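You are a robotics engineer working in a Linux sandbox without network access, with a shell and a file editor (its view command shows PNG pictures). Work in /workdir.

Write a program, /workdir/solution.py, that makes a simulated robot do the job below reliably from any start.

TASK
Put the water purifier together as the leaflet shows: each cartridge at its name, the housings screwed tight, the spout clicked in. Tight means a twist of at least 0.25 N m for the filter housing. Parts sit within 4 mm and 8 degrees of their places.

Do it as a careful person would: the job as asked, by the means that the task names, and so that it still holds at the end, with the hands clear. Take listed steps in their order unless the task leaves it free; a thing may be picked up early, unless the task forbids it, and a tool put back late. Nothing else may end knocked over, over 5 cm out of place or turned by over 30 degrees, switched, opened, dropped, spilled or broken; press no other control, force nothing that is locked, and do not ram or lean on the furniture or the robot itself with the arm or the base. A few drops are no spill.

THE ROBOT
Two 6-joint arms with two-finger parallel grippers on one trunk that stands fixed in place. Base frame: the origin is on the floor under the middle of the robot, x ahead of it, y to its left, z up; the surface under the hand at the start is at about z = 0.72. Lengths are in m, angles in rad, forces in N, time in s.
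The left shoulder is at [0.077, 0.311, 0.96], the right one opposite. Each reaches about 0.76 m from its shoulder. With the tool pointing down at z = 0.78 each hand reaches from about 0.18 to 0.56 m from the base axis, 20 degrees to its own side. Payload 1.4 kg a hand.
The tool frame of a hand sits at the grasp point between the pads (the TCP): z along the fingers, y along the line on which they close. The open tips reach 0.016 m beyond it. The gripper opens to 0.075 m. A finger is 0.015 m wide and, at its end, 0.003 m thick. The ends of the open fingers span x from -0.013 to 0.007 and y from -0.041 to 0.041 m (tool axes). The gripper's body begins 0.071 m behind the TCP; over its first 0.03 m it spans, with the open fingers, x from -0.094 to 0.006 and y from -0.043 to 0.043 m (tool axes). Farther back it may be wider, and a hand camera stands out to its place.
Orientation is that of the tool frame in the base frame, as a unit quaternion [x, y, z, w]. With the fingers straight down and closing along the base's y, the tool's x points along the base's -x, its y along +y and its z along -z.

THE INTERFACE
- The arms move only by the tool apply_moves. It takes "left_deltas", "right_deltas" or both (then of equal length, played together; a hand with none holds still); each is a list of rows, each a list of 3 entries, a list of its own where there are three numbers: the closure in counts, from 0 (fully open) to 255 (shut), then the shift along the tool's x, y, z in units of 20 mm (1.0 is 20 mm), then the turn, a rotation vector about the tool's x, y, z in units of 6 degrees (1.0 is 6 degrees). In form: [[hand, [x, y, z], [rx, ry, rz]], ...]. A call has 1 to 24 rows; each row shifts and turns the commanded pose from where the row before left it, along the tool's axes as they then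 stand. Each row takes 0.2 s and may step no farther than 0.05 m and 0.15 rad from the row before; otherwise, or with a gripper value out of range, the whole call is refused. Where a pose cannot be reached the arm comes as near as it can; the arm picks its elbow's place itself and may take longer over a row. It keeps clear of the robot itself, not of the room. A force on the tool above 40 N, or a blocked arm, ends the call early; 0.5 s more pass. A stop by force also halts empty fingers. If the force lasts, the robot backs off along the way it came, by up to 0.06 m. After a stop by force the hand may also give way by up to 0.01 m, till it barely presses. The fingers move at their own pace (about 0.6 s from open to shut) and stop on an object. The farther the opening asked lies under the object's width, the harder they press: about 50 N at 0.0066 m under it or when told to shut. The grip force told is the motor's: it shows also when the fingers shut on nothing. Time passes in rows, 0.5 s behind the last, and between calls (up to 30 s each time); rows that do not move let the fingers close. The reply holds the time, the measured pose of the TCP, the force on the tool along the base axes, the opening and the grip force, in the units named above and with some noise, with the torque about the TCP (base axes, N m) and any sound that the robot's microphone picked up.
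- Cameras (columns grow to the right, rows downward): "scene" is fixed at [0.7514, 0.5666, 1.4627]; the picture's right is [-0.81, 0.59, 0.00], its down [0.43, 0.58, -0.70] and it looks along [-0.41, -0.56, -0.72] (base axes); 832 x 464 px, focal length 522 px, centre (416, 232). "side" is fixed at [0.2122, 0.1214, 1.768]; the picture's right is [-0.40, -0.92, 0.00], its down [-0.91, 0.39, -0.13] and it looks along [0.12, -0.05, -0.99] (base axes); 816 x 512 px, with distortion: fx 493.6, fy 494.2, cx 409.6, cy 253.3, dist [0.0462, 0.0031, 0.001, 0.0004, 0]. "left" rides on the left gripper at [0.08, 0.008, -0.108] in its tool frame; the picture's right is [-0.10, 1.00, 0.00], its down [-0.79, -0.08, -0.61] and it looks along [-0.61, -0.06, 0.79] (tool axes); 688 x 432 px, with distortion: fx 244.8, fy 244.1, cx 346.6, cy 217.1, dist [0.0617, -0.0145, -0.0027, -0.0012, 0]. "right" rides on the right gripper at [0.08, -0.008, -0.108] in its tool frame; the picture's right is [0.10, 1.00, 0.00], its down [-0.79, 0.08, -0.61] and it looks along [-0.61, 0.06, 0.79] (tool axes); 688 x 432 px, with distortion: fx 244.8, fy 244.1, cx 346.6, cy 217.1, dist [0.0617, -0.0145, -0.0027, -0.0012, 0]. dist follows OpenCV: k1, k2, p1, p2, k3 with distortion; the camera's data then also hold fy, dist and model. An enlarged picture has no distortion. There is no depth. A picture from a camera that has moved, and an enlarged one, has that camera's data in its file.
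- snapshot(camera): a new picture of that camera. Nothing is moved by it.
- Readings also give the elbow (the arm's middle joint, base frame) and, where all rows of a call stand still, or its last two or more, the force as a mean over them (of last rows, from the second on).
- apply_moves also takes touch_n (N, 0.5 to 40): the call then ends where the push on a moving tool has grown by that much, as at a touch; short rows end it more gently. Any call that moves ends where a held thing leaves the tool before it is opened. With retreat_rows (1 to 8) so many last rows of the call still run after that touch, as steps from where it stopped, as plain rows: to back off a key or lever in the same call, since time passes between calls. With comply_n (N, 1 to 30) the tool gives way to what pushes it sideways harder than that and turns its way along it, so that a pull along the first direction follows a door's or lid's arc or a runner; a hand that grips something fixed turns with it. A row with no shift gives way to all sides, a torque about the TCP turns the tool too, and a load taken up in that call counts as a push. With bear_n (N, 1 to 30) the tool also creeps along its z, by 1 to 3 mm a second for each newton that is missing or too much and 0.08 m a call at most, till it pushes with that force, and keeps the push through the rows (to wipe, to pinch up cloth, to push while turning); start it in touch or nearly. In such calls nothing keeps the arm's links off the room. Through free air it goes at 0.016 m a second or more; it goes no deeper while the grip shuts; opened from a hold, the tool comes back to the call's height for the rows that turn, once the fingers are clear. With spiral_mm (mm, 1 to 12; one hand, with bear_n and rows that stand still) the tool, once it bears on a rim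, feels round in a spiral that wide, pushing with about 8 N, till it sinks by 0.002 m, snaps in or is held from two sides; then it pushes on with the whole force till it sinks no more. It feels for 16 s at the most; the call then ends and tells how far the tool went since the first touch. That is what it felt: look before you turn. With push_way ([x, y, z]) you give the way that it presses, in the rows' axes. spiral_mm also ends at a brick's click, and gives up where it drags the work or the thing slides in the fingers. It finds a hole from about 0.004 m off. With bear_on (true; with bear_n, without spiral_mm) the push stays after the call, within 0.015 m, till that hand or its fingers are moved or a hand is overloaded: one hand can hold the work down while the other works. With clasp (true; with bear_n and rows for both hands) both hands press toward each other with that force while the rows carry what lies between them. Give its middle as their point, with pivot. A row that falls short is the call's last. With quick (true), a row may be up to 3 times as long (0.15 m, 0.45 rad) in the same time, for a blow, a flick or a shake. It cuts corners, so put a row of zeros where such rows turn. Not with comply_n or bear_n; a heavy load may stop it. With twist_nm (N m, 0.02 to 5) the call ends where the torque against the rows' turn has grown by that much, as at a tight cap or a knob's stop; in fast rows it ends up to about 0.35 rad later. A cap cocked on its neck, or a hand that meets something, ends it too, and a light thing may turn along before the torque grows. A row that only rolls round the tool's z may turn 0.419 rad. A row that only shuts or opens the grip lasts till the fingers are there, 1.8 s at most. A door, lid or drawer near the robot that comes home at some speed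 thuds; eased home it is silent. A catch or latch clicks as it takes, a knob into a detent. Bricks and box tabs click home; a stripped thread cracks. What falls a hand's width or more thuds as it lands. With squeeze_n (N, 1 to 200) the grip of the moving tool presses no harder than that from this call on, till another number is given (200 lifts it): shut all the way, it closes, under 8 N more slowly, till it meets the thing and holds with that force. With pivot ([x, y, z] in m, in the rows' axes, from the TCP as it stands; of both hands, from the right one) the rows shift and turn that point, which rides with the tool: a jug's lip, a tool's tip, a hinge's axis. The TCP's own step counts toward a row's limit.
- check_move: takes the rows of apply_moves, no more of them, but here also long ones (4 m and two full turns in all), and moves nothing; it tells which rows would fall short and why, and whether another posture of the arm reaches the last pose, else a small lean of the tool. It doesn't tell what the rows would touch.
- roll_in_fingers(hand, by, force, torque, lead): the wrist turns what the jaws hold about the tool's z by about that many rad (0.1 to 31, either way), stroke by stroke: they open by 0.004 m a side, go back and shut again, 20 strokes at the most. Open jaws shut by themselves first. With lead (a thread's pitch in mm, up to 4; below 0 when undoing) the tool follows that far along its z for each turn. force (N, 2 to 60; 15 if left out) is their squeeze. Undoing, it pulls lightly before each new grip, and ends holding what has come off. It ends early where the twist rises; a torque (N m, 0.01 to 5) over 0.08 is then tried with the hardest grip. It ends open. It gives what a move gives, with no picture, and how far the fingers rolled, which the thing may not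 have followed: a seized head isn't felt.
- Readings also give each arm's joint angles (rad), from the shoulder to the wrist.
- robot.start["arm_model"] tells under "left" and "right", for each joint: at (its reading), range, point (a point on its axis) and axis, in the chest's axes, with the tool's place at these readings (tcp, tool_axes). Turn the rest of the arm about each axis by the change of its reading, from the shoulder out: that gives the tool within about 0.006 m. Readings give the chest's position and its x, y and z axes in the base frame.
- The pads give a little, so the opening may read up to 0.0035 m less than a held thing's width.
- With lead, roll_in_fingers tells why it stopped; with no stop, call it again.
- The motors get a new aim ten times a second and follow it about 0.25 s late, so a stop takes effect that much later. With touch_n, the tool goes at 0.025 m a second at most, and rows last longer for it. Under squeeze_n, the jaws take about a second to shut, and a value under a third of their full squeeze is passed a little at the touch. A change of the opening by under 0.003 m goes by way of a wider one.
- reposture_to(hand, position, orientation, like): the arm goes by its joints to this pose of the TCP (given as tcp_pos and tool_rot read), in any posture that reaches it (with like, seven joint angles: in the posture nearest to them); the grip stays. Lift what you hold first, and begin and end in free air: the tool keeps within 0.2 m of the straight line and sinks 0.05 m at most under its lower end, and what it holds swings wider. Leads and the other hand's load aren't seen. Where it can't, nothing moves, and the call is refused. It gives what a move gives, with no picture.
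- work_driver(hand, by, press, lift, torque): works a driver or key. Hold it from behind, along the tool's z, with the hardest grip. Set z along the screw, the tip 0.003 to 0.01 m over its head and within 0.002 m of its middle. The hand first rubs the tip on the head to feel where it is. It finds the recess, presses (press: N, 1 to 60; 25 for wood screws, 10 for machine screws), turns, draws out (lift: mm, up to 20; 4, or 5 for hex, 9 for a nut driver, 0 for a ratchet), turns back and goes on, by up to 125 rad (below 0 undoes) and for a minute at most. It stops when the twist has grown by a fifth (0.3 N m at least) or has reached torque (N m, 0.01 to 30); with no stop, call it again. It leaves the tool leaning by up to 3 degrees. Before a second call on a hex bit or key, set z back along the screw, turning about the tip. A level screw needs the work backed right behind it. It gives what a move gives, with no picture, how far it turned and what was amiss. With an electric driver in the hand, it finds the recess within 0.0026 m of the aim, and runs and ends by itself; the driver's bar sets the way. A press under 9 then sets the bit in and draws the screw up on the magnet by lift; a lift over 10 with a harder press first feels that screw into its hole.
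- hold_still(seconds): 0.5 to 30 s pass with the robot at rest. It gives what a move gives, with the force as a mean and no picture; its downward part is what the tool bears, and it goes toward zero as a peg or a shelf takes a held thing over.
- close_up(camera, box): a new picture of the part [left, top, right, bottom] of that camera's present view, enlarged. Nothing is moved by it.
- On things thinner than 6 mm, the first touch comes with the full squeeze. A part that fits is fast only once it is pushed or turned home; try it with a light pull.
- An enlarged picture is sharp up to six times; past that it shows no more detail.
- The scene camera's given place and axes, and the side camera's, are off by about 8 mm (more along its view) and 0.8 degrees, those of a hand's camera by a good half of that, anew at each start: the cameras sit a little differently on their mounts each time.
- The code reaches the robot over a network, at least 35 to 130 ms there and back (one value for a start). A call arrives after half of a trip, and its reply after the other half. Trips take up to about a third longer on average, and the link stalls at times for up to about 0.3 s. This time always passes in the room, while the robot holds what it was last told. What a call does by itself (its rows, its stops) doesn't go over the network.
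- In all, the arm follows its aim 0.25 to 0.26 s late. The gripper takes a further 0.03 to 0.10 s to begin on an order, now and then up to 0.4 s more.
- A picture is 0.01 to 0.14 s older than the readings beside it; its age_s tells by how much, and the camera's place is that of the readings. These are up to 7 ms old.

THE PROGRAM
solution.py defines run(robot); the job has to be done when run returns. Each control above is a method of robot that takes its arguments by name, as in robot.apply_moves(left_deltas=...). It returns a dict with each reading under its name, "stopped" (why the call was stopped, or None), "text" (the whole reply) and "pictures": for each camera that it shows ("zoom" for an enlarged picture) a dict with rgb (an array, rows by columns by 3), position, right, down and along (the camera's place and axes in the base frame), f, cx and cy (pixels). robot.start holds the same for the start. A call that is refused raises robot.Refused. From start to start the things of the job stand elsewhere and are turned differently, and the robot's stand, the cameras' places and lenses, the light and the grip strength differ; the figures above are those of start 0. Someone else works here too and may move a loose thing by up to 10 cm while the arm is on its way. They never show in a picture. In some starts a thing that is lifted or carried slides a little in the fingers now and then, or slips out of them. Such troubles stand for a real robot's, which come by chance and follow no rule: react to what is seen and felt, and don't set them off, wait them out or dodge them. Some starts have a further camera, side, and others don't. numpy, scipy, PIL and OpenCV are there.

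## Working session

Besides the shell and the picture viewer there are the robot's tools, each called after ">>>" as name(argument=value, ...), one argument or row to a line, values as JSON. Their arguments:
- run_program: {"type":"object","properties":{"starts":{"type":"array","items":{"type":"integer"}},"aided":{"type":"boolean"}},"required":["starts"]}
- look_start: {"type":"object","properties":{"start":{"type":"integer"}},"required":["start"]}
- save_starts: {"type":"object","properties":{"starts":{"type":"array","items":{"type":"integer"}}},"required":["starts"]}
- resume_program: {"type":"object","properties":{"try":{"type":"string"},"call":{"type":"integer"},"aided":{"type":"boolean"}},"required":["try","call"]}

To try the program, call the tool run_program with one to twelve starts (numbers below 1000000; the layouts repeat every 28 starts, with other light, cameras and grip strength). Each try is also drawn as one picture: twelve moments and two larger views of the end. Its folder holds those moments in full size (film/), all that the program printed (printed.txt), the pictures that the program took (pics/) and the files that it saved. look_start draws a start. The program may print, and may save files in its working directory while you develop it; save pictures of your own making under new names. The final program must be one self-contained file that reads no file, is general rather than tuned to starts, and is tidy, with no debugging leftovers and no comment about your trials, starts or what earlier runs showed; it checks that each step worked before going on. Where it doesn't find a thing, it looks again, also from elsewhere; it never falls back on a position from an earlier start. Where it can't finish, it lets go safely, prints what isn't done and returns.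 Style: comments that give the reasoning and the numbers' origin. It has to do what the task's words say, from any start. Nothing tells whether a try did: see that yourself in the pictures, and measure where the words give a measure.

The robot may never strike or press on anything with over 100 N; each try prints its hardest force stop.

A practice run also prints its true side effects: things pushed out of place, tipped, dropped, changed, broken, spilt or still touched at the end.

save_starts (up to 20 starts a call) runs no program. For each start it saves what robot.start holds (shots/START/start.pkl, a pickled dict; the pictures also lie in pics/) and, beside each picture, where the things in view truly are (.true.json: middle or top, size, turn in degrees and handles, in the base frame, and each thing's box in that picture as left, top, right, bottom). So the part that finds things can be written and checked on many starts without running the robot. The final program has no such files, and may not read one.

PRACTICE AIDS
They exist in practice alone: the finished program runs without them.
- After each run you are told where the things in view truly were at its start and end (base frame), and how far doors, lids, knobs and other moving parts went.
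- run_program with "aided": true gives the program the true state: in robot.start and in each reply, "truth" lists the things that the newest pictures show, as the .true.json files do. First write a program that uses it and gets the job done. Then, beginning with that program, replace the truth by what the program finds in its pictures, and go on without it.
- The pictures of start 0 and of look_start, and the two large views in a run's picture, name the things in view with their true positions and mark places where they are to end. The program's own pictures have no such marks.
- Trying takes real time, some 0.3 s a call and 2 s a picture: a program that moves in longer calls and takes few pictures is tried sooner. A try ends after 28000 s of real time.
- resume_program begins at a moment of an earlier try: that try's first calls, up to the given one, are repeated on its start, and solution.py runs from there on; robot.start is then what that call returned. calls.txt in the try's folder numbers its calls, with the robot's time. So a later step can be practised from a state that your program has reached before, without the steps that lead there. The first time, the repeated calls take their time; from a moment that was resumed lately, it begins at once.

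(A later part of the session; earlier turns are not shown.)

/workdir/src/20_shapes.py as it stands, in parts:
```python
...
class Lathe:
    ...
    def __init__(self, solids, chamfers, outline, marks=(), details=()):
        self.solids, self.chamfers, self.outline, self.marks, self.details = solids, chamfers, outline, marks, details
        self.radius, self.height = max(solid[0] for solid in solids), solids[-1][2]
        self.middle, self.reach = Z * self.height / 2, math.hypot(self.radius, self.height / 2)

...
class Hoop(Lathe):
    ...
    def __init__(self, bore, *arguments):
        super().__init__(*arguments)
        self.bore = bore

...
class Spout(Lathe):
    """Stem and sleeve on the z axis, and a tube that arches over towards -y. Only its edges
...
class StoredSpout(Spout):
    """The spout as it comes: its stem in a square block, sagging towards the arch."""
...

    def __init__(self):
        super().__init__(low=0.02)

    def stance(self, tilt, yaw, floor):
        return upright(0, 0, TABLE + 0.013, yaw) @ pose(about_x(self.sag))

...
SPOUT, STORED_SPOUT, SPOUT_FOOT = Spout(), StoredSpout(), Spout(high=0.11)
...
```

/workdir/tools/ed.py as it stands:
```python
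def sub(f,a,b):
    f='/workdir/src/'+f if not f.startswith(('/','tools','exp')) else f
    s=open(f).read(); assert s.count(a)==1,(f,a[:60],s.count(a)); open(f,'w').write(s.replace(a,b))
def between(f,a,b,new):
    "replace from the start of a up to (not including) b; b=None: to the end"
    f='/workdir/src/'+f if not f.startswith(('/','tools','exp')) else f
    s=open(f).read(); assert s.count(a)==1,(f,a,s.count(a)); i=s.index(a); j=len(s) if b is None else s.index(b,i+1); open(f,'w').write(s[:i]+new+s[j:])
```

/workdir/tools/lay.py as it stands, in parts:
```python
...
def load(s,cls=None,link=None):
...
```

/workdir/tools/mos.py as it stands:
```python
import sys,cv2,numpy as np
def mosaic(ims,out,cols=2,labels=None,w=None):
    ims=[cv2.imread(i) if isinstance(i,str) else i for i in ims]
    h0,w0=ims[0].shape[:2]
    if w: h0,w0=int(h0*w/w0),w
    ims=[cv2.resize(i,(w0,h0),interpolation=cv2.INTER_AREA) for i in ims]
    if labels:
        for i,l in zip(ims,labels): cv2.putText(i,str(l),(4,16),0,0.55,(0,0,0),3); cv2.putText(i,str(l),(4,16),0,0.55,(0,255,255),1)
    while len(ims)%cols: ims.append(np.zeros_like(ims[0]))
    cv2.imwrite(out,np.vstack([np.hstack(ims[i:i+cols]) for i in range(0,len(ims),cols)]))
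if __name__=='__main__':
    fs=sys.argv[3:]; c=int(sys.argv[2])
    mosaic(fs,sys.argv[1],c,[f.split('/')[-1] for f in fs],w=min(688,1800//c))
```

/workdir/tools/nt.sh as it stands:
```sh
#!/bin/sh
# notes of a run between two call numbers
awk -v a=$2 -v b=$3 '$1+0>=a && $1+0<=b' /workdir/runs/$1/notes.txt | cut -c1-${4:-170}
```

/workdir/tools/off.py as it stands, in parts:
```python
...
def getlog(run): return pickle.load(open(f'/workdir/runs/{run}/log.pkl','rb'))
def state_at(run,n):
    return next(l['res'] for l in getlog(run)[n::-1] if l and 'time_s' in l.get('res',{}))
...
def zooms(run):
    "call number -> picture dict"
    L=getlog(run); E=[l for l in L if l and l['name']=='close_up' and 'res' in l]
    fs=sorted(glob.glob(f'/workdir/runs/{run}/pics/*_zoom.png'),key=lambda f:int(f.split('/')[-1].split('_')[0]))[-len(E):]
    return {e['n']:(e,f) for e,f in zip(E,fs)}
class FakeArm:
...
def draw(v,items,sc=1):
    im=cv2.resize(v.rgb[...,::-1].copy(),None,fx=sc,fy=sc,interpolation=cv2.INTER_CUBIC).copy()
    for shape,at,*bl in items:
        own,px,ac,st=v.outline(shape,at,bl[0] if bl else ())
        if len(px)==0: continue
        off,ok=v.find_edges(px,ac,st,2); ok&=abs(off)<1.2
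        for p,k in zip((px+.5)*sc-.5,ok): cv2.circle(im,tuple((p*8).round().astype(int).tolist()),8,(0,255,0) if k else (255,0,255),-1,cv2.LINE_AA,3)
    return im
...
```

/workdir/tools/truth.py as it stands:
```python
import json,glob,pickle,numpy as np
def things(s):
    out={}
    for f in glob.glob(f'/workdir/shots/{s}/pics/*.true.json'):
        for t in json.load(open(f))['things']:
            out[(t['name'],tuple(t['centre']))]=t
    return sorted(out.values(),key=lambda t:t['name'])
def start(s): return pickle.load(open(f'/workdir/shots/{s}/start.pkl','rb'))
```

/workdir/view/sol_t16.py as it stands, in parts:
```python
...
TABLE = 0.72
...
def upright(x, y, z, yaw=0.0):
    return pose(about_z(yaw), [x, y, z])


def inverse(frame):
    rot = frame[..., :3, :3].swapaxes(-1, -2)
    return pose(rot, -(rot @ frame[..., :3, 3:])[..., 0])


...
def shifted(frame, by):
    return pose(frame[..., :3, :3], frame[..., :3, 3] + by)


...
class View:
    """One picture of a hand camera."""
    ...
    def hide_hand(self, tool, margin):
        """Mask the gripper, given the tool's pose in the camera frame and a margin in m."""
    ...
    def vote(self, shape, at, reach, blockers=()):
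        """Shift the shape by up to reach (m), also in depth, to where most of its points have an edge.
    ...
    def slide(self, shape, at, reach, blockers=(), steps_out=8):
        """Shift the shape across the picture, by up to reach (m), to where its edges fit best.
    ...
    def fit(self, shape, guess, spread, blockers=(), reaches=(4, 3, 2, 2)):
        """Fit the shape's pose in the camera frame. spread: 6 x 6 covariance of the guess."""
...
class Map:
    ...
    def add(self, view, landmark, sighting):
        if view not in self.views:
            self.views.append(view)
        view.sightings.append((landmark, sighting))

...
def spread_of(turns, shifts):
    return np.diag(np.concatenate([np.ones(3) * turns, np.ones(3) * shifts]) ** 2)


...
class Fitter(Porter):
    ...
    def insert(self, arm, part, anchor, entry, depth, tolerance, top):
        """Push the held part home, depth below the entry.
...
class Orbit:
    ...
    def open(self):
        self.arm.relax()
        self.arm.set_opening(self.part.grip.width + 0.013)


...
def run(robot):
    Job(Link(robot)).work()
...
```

```bash
cd /workdir; export OMP_NUM_THREADS=1; cat > /tmp/v1.py <<'E'
import sys; sys.path.insert(0,'/workdir/tools')
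from off import *
Zs=zooms('032_start60')
print([ (n,Zs[n][1]) for n in Zs if 735<n<780])
import subprocess
subprocess.run(['python3','tools/mos.py','view/a.png','2']+[Zs[n][1] for n in (739,746,769,776)])
E
python3 /tmp/v1.py; sh tools/nt.sh 032_start60 730 778 200
```

```text
[(739, '/workdir/runs/032_start60/pics/798_zoom.png'), (746, '/workdir/runs/032_start60/pics/805_zoom.png'), (752, '/workdir/runs/032_start60/pics/811_zoom.png'), (755, '/workdir/runs/032_start60/pics/814_zoom.png'), (769, '/workdir/runs/032_start60/pics/828_zoom.png'), (770, '/workdir/runs/032_start60/pics/829_zoom.png'), (773, '/workdir/runs/032_start60/pics/833_zoom.png'), (776, '/workdir/runs/032_start60/pics/836_zoom.png')]
734 observe base (0.96 151)
734   surprise 3.2 shift [-1.   0.7 -1.6]
734 observe housing (0.77 282)
734 examine housing ((0.7661 1 0 -92)) 1 [ 0.442 -0.199  0.821] [-0. -0.  1.]
734 SITS housing [ 0.2 -0.1 -1.1] [-0.171  0.151] 0.2017
734 wall 2429 robot 2219
734 ===== click the spout in, arch to the front 1390
734 PLAN spout 1.111 right 25 True [ 0.465 -0.251  0.752] 0 1 0
734 travel right 1 2 1 [ 0.255 -0.549  0.949]
739 observe spout (0.62 188)
739 examine spout ((0.616 1 2 117)) 1 [ 0.293 -0.542  0.853] [-0.015 -0.024  1.   ]
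739 observe spout (0.81 251)
739 examine spout ((0.8145 1 2 -78)) 1 [ 0.292 -0.54   0.853] [-0.025 -0.013  1.   ]
739 observe spout (0.8 248)
739   surprise 2.4 shift [-0.1  1.4  0.2]
741 settle [-0.2   -0.485 -0.911] -> [-0.2   -0.485 -0.911] [0.066 0.096 0.134] 0
742 gripped spout 0.0077 52.1
743 travel right 1 1 1 [ 0.461 -0.251  0.942]
746 observe base (0.98 47)
746   surprise 7.4 shift [ 6.3 -0.1  1.8]
746 travel right 1 1 1 [ 0.461 -0.251  0.942]
747 STOPPED apply_moves stopped in row 8 (right hand): the arm was blocked; the commanded pose is now the measured one
749 TROUBLE stopped in row 8 (right hand): the arm was blocked; the commanded pose is now the measured one
749 wall 2484 robot 2271
749 ===== click the spout in, arch to the front 1419
749 PLAN spout 1.811 right 25 True [ 0.465 -0.245  0.752] 0 1 0
749 travel right 1 1 1 [ 0.462 -0.245  0.941]
752 observe base (0.98 49)
752   surprise 3.3 shift [-0.  -1.3  2. ]
752 travel right 1 1 1 [ 0.462 -0.245  0.941]
755 held spout (0.75 198 1.5 [ 4.8 -4.4 -5.8 -0.3 -2.8  0.2])
768 settle [ -27.6 -128.8   17.7] -> [ -24.6 -122.8   16.1] [-19.9   3.1  -4. ] 12
769 held spout (0.8 203 4.4 [ 18.6   3.3 -21.6  -3.8  -3.5   1.5])
769 observe base None
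770 observe base None
770 TROUBLE the base is not where it was
770 wall 2629 robot 2414
770 ===== click the spout in, arch to the front 1462
770 PLAN spout 2.812 right 25 True [ 0.465 -0.245  0.752] 0 1 0
770 travel right 1 1 1 [ 0.462 -0.245  0.941]
773 observe base (0.96 47)
773   surprise 9.2 shift [9.  3.1 0.6]
773 travel right 1 1 1 [ 0.462 -0.245  0.941]
776 held spout (0.8 209 2.4 [ -7.6 -33.6   8.1  -1.8   2.8   1.4])
```

View /workdir/view/a.png

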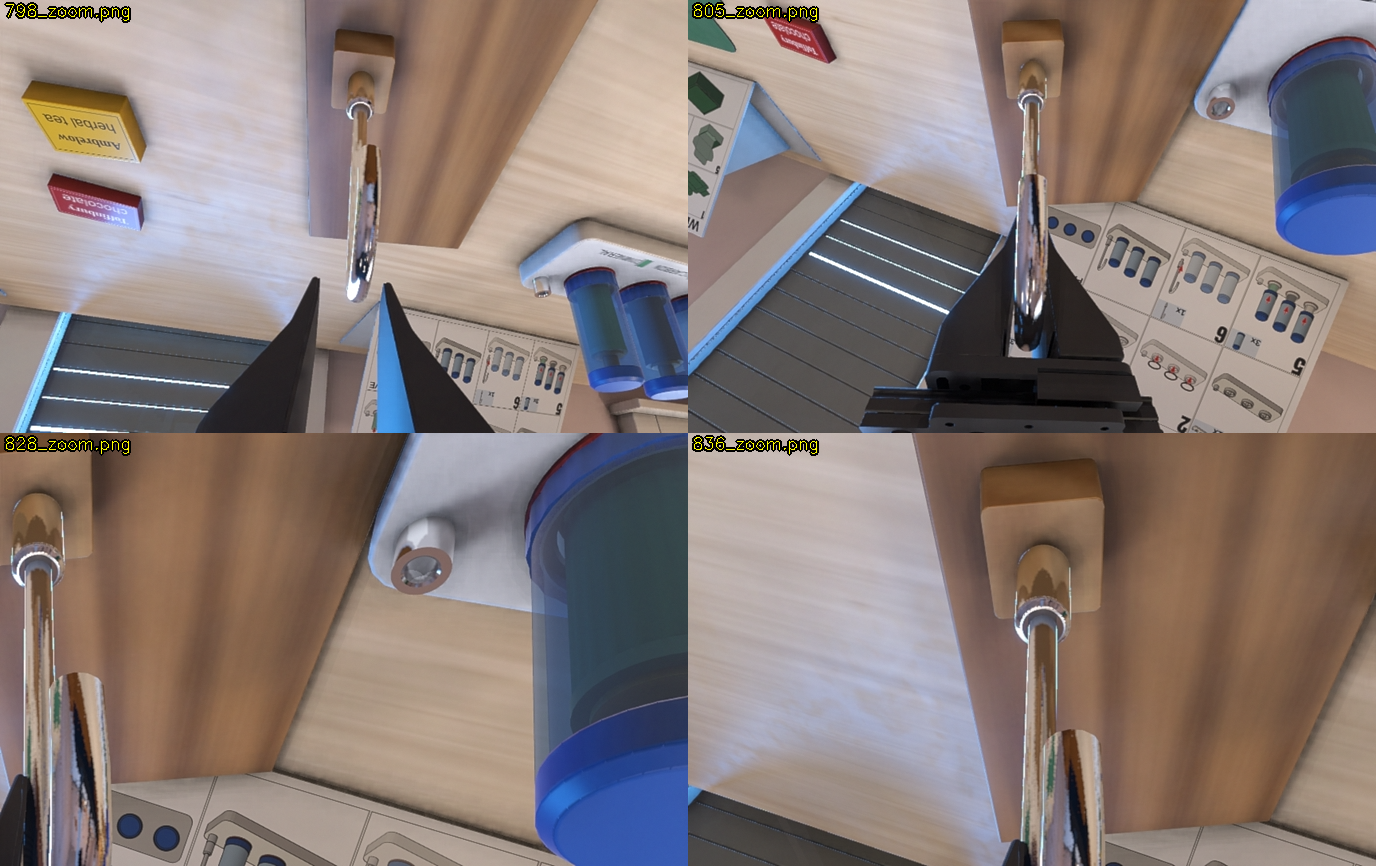

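```bash
cd /workdir; python3 tools/tm.py 032_start60 spout 738 746 | head -40; cat tools/tm.py; cat tools/harness.py
```

```text
738:(284 -545 834 -78) 742:(285 -546 834 -80) 743:(280 -544 876 -80) 744:(438 -348 906 -91) 745:(438 -350 907 -92)
import pickle,sys
L=pickle.load(open(f'/workdir/runs/{sys.argv[1]}/log.pkl','rb')); name=sys.argv[2]; a,b=int(sys.argv[3]),int(sys.argv[4]); last=None; out=[]
for l in L[a:b+1]:
    T=(l or {}).get('res',{}).get('truth') or []
    if isinstance(T,dict): T=[t for v in T.values() for t in v]
    c=sorted({(*[round(x*1e3) for x in t['centre']],round(t['yaw'])) for t in T if name in t['name']})
    if len(sys.argv)>5: c=[x for x in c if eval(sys.argv[5],dict(x=x[0],y=x[1],z=x[2]))]
    if c and c!=last: last=c; out.append('%d:%s'%(l['n'],' '.join(map(str,c)).replace(', ',' ')))
print(' '.join(out))
# ---- development harness (not part of the final program)
import pickle as _pk, time as _tm, io as _io, os as _os
np.set_printoptions(precision=2,suppress=True,linewidth=200)
def _strip(r):
    r=dict(r)
    if r.get('pictures'): r['pictures']={k:{a:b for a,b in c.items() if a!='rgb'} for k,c in r['pictures'].items()}
    return r
_REC=[None]; _NOTES=[]; _FITS=[]
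class Rec:
    def __init__(s,robot,skip=0):
        s._r=robot; s.start=robot.start; s.Refused=robot.Refused; s.log=[None]*skip+[dict(n=skip,name='start',res=_strip(robot.start))]; s.t0=_tm.time(); _REC[0]=s
    def __getattr__(s,name):
        if name.startswith('_'): raise AttributeError(name)
        def f(**k):
            t=_tm.time()
            try: r=getattr(s._r,name)(**k)
            except s.Refused as e:
                s.log.append(dict(n=len(s.log),name=name,args=k,refused=str(e))); raise
            s.log.append(dict(n=len(s.log),name=name,args=k,res=_strip(r),wall=_tm.time()-t,t=t-s.t0))
            if r.get('stopped'): note('STOPPED',name,r['stopped'])
            if 'heard' in r.get('text','') or 'sound' in r.get('text',''): note('SOUND',[l for l in r['text'].split('\n') if 'heard' in l or 'sound' in l])
            return r
        return f
    def save(s):
        _pk.dump(s.log,open('log.pkl','wb')); _pk.dump(_FITS,open('fits.pkl','wb')); note('wall',round(_tm.time()-s.t0),'robot',round(sum(l.get('wall',0) for l in s.log if l)))
        open('notes.txt','w').write('\n'.join(_NOTES)+'\n')
def _fmt(a):
    if isinstance(a,(tuple,list)): return '('+' '.join(map(_fmt,a))+')'
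    if isinstance(a,(float,np.floating)): return '%.4g'%a
    if isinstance(a,np.ndarray): return np.array2string(a,precision=3 if abs(a).max(initial=0)<1 else 1,suppress_small=True).replace('\n','')
    return str(a)
def note(*a,view=None,shape=None,at=None,screens=()):
    n=len(_REC[0].log)-1 if _REC[0] else 0
    _NOTES.append('%d '%n+' '.join(map(_fmt,a)))
    if not _REC[0]: print(_NOTES[-1])
    if view is not None and _REC[0]:
        if not hasattr(view,'dbg'): view.dbg=view.rgb[...,::-1].copy(); view.dbgn=n
        own,px,ac,st=view.outline(shape,at,screens); _FITS.append((n,_NOTES[-1],at))
        if len(px):
            off,ok=view.find_edges(px,ac,st,2); ok&=abs(off)<1.2
            for p,k in zip(px,ok): cv2.circle(view.dbg,tuple((p*8).round().astype(int).tolist()),8,(0,255,0) if k else (255,0,255),-1,cv2.LINE_AA,3)
        cv2.imwrite('fit_%04d.jpg'%view.dbgn,view.dbg)
def _named(): return {k:v for k,v in globals().items() if isinstance(v,type) and v.__module__==Rec.__module__ or isinstance(v,(Lathe,Base,Grip))}|{'C'+k:v for k,v in CARTRIDGES.items()}
def checkpoint(job,name):
    names={id(v):k for k,v in _named().items()}; link=job.link
    class P(_pk.Pickler):
        def persistent_id(s,o):
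            if o is link: return 'LINK'
            if isinstance(o,np.ndarray) and o.size>50000: return 'NONE'
            return names.get(id(o))
    n=len(_REC[0].log)-1
    with open('ck_%s.pkl'%name,'wb') as f: P(f).dump((job,n))
    note('CHECKPOINT',name,n)
def restore(path,robot):
    link=Link(robot); named=_named()|{'LINK':link,'NONE':None}
    class U(_pk.Unpickler):
        def persistent_load(s,k): return named[k]
    job,n=U(open(path,'rb')).load(); link.robot=Rec(robot,n) if hasattr(robot,'apply_moves') else robot
    return job
```

```bash
cd /workdir; cat src/10_arm.py
```

```text
# ---------------------------------------------------------------- the arms
# Link lengths and joint ranges are those of robot.start["arm_model"]. The joints are: swing,
# shoulder, elbow, wrist pitch, wrist yaw, roll (the third of the seven readings is a dummy).

SIDE = {"left": 1, "right": -1}
LOW = np.array([-2.583, -1.536, 0.035, -1.536, 0.035, -2.059])
HIGH = np.array([3.019, 2.059, 3.054, 1.536, 3.107, 2.059])
UPPER_ARM, FOREARM, WRIST_LINK = 0.264, np.array([0.245, 0, 0.06]), 0.074
WRIST_TO_TCP = np.array([0.044, 0, 0.1663])
TOOL_AT_REST = about_y(math.pi / 2)
# A joint acts as a spring (N m/rad, from its lag under a known load) with dry friction: it comes
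# to rest about this far (rad) behind its aim, and farther for each N m that it bears.
STIFFNESS = np.array([80.0, 80, 80, 10, 10, 10])
FRICTION_LAG = np.array([0.006, 0.0075, 0.0065, 0.017, 0.016, 0.014])
LOAD_LAG = np.array([0, 0.0023, 0.0023, 0.008, 0, 0])
FULL_OPENING = 0.075


def shoulder(side):
    return np.array([0.06, 0.3 * side, 0.96])


def forward(side, q):
    """Tool pose, and a point on and the direction of each joint's axis."""
    q = np.moveaxis(q, -1, 0)
    swung, pitch = about_z(-side * q[0]), q[1] + q[2] - math.pi / 2
    top = shoulder(side) + 0.02 * swung[..., 0]
    elbow = top + (swung @ about_y(q[1]))[..., 2] * UPPER_ARM
    cuff = elbow + swung @ about_y(pitch) @ FOREARM
    bent = swung @ about_y(pitch + q[3])
    wrist = cuff + WRIST_LINK * bent[..., 0]
    turned = bent @ about_z(side * (q[4] - math.pi / 2))
    rot = turned @ about_x(-side * q[5]) @ TOOL_AT_REST
    across = swung[..., 1]
    return (pose(rot, wrist + rot @ WRIST_TO_TCP),
            np.stack([top - 0.02 * swung[..., 0], top, elbow, cuff, wrist, wrist], -2),
            np.stack([-side * swung[..., 2], across, across, across, side * bent[..., 2], -side * turned[..., 0]], -2))


def backward(side, tool):
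    """Joint angles for a tool pose with the elbow up; a pose too far away gives a straight elbow."""
    x, y, z = np.moveaxis(carry(tool, -WRIST_TO_TCP) - shoulder(side), -1, 0)
    swung = np.arctan2(y, x)
    local = about_z(-swung) @ tool[..., :3, :3] @ TOOL_AT_REST.T
    yaw = np.arcsin(np.clip(local[..., 1, 0], -1, 1))
    pitch, roll = np.arctan2(-local[..., 2, 0], local[..., 0, 0]), np.arctan2(-local[..., 1, 2], local[..., 1, 1])
    out, up = np.hypot(x, y) - 0.02 - WRIST_LINK * np.cos(pitch), z + WRIST_LINK * np.sin(pitch)
    fore = length(FOREARM)
    bend = np.arccos(np.clip((out * out + up * up - UPPER_ARM ** 2 - fore ** 2) / (2 * UPPER_ARM * fore), -1, 1))
    lift = np.arctan2(out, up) - np.arctan2(fore * np.sin(bend), UPPER_ARM + fore * np.cos(bend))
    elbow = bend + math.atan2(FOREARM[2], FOREARM[0])
    return np.stack([-side * swung, lift, elbow, pitch - lift - elbow + math.pi / 2,
                     math.pi / 2 + side * yaw, -side * roll], -1)


def jacobian(side, q, point=None):
    """Turn (rows 0 to 2) and shift (rows 3 to 5) of a point on the tool for each joint."""
    tool, origins, axes = forward(side, q)
    point = tool[:3, 3] if point is None else point
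    return np.vstack([axes.T, cross(axes, point - origins).T])


def gravity_torque(side, q):
    """From rough link masses (kg); what is fitted to it makes up for their error."""
    tool, origins, axes = forward(side, q)
    centres = np.concatenate([(origins[..., 1:5, :] + origins[..., 2:6, :]) / 2, carry(tool, [[-0.04, 0, -0.11]])], -2)
    masses = np.array([1.2, 1.0, 0.45, 0.4, 0.6]) * (np.arange(1, 6) >= np.arange(6)[:, None])
    levers = masses @ centres - masses.sum(1)[:, None] * origins
    return (cross(levers, -9.81 * Z) * axes).sum(-1)


def leeway(q):
    """Distance (rad) to the nearest joint limit; a nearly straight elbow counts as one."""
    return np.minimum(np.minimum(q - LOW, HIGH - q).min(-1), q[..., 2] - 0.45)


class Arm:
    """Moves one arm by joint angles, leading each joint by its friction lag."""

    def __init__(self, link, name):
        self.link, self.name, self.side = link, name, SIDE[name]
        self.closure = 0
        self.aim = self.q
        self.lag_up, self.lag_down = FRICTION_LAG.copy(), -FRICTION_LAG
        self.pulse_boost = np.zeros((2, 6))
        link.arms.append(self)

    def reading(self, what):
        return self.link.readings[self.name + "_" + what]

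    @property
    def opening(self):
        return self.reading("opening")

    @property
    def q(self):
        """The joint readings have three decimals, the TCP four: refine the one by the other."""
        q = np.delete(self.reading("joint angles"), 2)
        shift = jacobian(self.side, q)[3:]
        error = self.reading("tcp_pos") - forward(self.side, q)[0][:3, 3]
        return q + shift.T @ np.linalg.solve(shift @ shift.T + 0.03 * np.eye(3), error)

    def slack(self):
        """Offset of the aim at which friction holds a joint equally well both ways."""
        return (self.lag_up + self.lag_down) / 2

    def load_lag(self, q):
        return LOAD_LAG * np.abs(gravity_torque(self.side, q))

    def friction(self, q):
        """How far the aim must lie from that offset for the joints to slide."""
        return (self.lag_up - self.lag_down) / 2 + self.load_lag(q)

    def rows(self, aims):
        rows, here = [], forward(self.side, self.aim)[0]
        for aim in aims:
            there = forward(self.side, aim)[0]
            step = inverse(here) @ there
            rows.append([self.closure, (step[:3, 3] / 0.02).tolist(), (turn_vector(step) / math.radians(6)).tolist()])
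            here = there
        return rows

    def stride(self, a, b):
        step = difference(forward(self.side, a)[0], forward(self.side, b)[0])
        return length(step[3:]), length(step[:3])

    def lead(self, path, pace, force=None):
        """Aims, one a row, that take the joints along the path and make the tool exert the force."""
        here = self.q
        dense = []
        for a, b in zip([here] + list(path), path):
            far, turned = self.stride(a, b)
            count = max(1, math.ceil(max(far / pace, turned / min(0.12, 5 * pace), np.abs(b - a).max() / 0.2)))
            dense += [a + (b - a) * (k + 1) / count for k in range(count)]
        if pace > 0.01:
            # Ease out, so that inertia does not carry the joints past their usual lag.
            before = dense[-2] if len(dense) > 1 else here
            dense[-1:] = [before + (dense[-1] - before) * share for share in (0.55, 0.85, 1)]
        way = np.clip((self.aim - here - self.slack()) / self.friction(here), -0.5, 0.5)
        aims, last = [], self.aim
        for k, q in enumerate(dense):
            ahead = dense[min(k + 3, len(dense) - 1)] - (dense[k - 1] if k else here)
            way = np.where(np.abs(ahead) > 0.0015, np.sign(ahead), way)
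            aim = q + self.slack() + way * self.friction(q)
            if force is not None:
                aim = aim + jacobian(self.side, q)[3:].T @ force / STIFFNESS
            aims += self.ramp(last, aim)
            last = aims[-1]
        return aims

    def allowed(self, aim):
        """The robot ends a call at an aim that has the fingers in its trunk, though they lag behind it."""
        aim = np.clip(aim, LOW + 0.005, HIGH - 0.005)
        tool = forward(self.side, aim)[0]
        fingers = moved_balls(tool, hand_balls(self.opening)[:2 * len(FINGER_BALLS)])
        depth = 0.004 - gaps(fingers[:, :3], fingers[:, 3], TRUNK[:1]).min()
        return backward(self.side, shifted(tool, X * depth)) if depth > 0 else aim

    def ramp(self, start, aim):
        """Aims from start to aim that keep within the 0.05 m and 0.15 rad of a row."""
        aim = self.allowed(aim)
        for count in itertools.count(1):
            aims = [start + (aim - start) * (k + 1) / count for k in range(count)]
            if all(far < 0.049 and turned < 0.147 for far, turned in map(self.stride, [start] + aims, aims)):
                return aims

    def follow(self, path, pace=0.036, force=None, rest=2, **options):
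        """Go through a list of joint vectors, at most pace (m) a row."""
        start = self.q
        aims = self.lead(path, pace, force)
        self.link.play({self: aims + aims[-1:] * rest}, **options)
        if force is None and rest:
            self.learn_lag(path[-1] - (path[-2] if len(path) > 1 else start))

    def learn_lag(self, last_step):
        """Friction differs between arms, so follow the lag of joints that have just slid."""
        q = self.q
        for known, way in ((self.lag_up, 1), (self.lag_down, -1)):
            lag = self.aim - q - way * self.load_lag(q)
            slid = (way * last_step > 0.02) & (np.abs(lag - known) < 0.012)
            known[slid] += 0.3 * (lag - known)[slid]

    def settle(self, goal, point, way, tolerance, tries):
        """Bring a point in the tool frame onto the line along way on which the joints goal have it.

        Under a steady aim a joint breaks loose with a jump of 5 to 10 mrad, some mm at the tool. A
        pulse of one row moves it by as little as 1 mrad and leaves no tension behind. The wrist
        answers pulses most evenly and the elbow least, so as few joints as will do are moved.
        """
        along, goal, extra = np.outer(way, way), goal.copy(), np.zeros(6)
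        for _ in range(tries):
            q = self.q
            effect = jacobian(self.side, q, carry(forward(self.side, q)[0], point))

            def near(step):
                turned, error = np.split(effect @ (goal - q - step), 2)
                return length(turned) < 0.035 and abs(error @ way) < 0.002 and length(error - along @ error) < tolerance

            if near(0):
                return
            steps = []
            for joints, wanted in (([3, 4], np.eye(3) - along), ([1, 3, 4], np.eye(3))):
                levers, step = wanted @ effect[3:, joints], np.zeros(6)
                step[joints] = np.linalg.solve(levers.T @ levers + 0.001 * np.eye(len(joints)), levers.T @ effect[3:] @ (goal - q))
                steps.append(step)
            step = next(filter(near, steps), np.where(np.abs(goal - q) > 0.003, goal - q, 0))
            step[np.abs(step) < min(0.001, np.abs(step).max() / 2)] = 0
            if np.abs(step).max() > 0.02:
                self.follow([q + step + extra * (step != 0)])
                extra = np.clip(extra + 0.6 * (q + step - self.q) * (np.abs(step) > 0.01), -0.02, 0.02)
            else:
                self.pulse(np.clip(step, -0.01, 0.01))
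                if not step[0]:
                    # The swing joint's motor drifts within its backlash while the arm stays.
                    goal[0] += self.q[0] - q[0]

    def fall(self, point):
        """The way that a point in the tool frame goes for each rad that the shoulder alone sinks."""
        return jacobian(self.side, self.q, carry(forward(self.side, self.q)[0], point))[3:, 1]

    def dip(self, angle):
        """Let the shoulder alone sink."""
        q = self.q
        rest, push = q + self.slack(), np.eye(6)[1] * self.friction(q)
        self.link.play({self: [rest + push + np.eye(6)[1] * angle * share for share in (0.3, 0.6, 0.8, 1, 1, 1)]})

    def pulse(self, step):
        q, way = self.q, np.sign(step)
        half, which = self.friction(q), ((way > 0).astype(int), np.arange(6))
        size = half * (1.55 + self.pulse_boost[which]) + 1.7 * np.abs(step)
        rest = q + self.slack()
        self.link.play({self: [self.allowed(rest + way * size), self.allowed(rest + 0.5 * step)]}, quick=True)
        short = (np.abs(step) - way * (self.q - q)) * np.abs(way)
        self.pulse_boost[which] = np.clip(self.pulse_boost[which] + np.clip(short / half, -0.25, 0.25), -0.4, 1.0)

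    def relax(self):
        """Take the tension out of the joints without moving them."""
        self.link.play({self: self.ramp(self.aim, self.q + self.slack())})

    def ask_opening(self, opening):
        """The fingers go to this opening during the next move."""
        self.closure = int(round(255 * (1 - min(opening, FULL_OPENING) / FULL_OPENING)))

    def set_opening(self, opening, squeeze=200):
        self.ask_opening(opening)
        self.link.play({self: [self.aim] * 2}, squeeze_n=squeeze)

    def resync(self):
        """Rows are relative, so the aim drifts, and a stop resets it; reposture_to sets it absolutely."""
        q = self.q
        tool = forward(self.side, q)[0]
        vector = turn_vector(tool)
        angle = length(vector)
        with contextlib.suppress(Trouble):
            self.link.call("reposture_to", hand=self.name, position=tool[:3, 3].tolist(),
                           orientation=[*(unit(vector) * math.sin(angle / 2)), math.cos(angle / 2)],
                           like=np.insert(q, 2, 0).tolist())
            self.aim = q


class Stopped(Trouble):
    """A move ended before its last row."""


class Link:
    """The connection to the robot and its newest readings."""

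    def __init__(self, robot):
        self.robot, self.readings, self.heard, self.arms = robot, robot.start, "", []

    def call(self, name, **arguments):
        try:
            reply = getattr(self.robot, name)(**arguments)
        except self.robot.Refused as refusal:
            raise Trouble(f"the robot refused {name}: {refusal}") from refusal
        if "time_s" in reply:
            self.readings = reply
        self.heard += str(reply.get("heard") or "")
        return reply

    def play(self, aims, **options):
        """Play a list of aims for one arm or for both."""
        count = max(map(len, aims.values()))
        aims = {arm: own + own[-1:] * (count - len(own)) for arm, own in aims.items()}
        for first in range(0, count, 24):
            part = {arm: own[first:first + 24] for arm, own in aims.items()}
            reply = self.call("apply_moves", **{arm.name + "_deltas": arm.rows(own) for arm, own in part.items()},
                              **options)
            for arm, own in part.items():
                arm.aim = own[-1]
            if reply["stopped"] or "out of reach" in reply["text"]:
                for arm in self.arms:
                    arm.aim = arm.q
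                    arm.resync()
                raise Stopped(reply["stopped"] or "a pose was out of reach")
```

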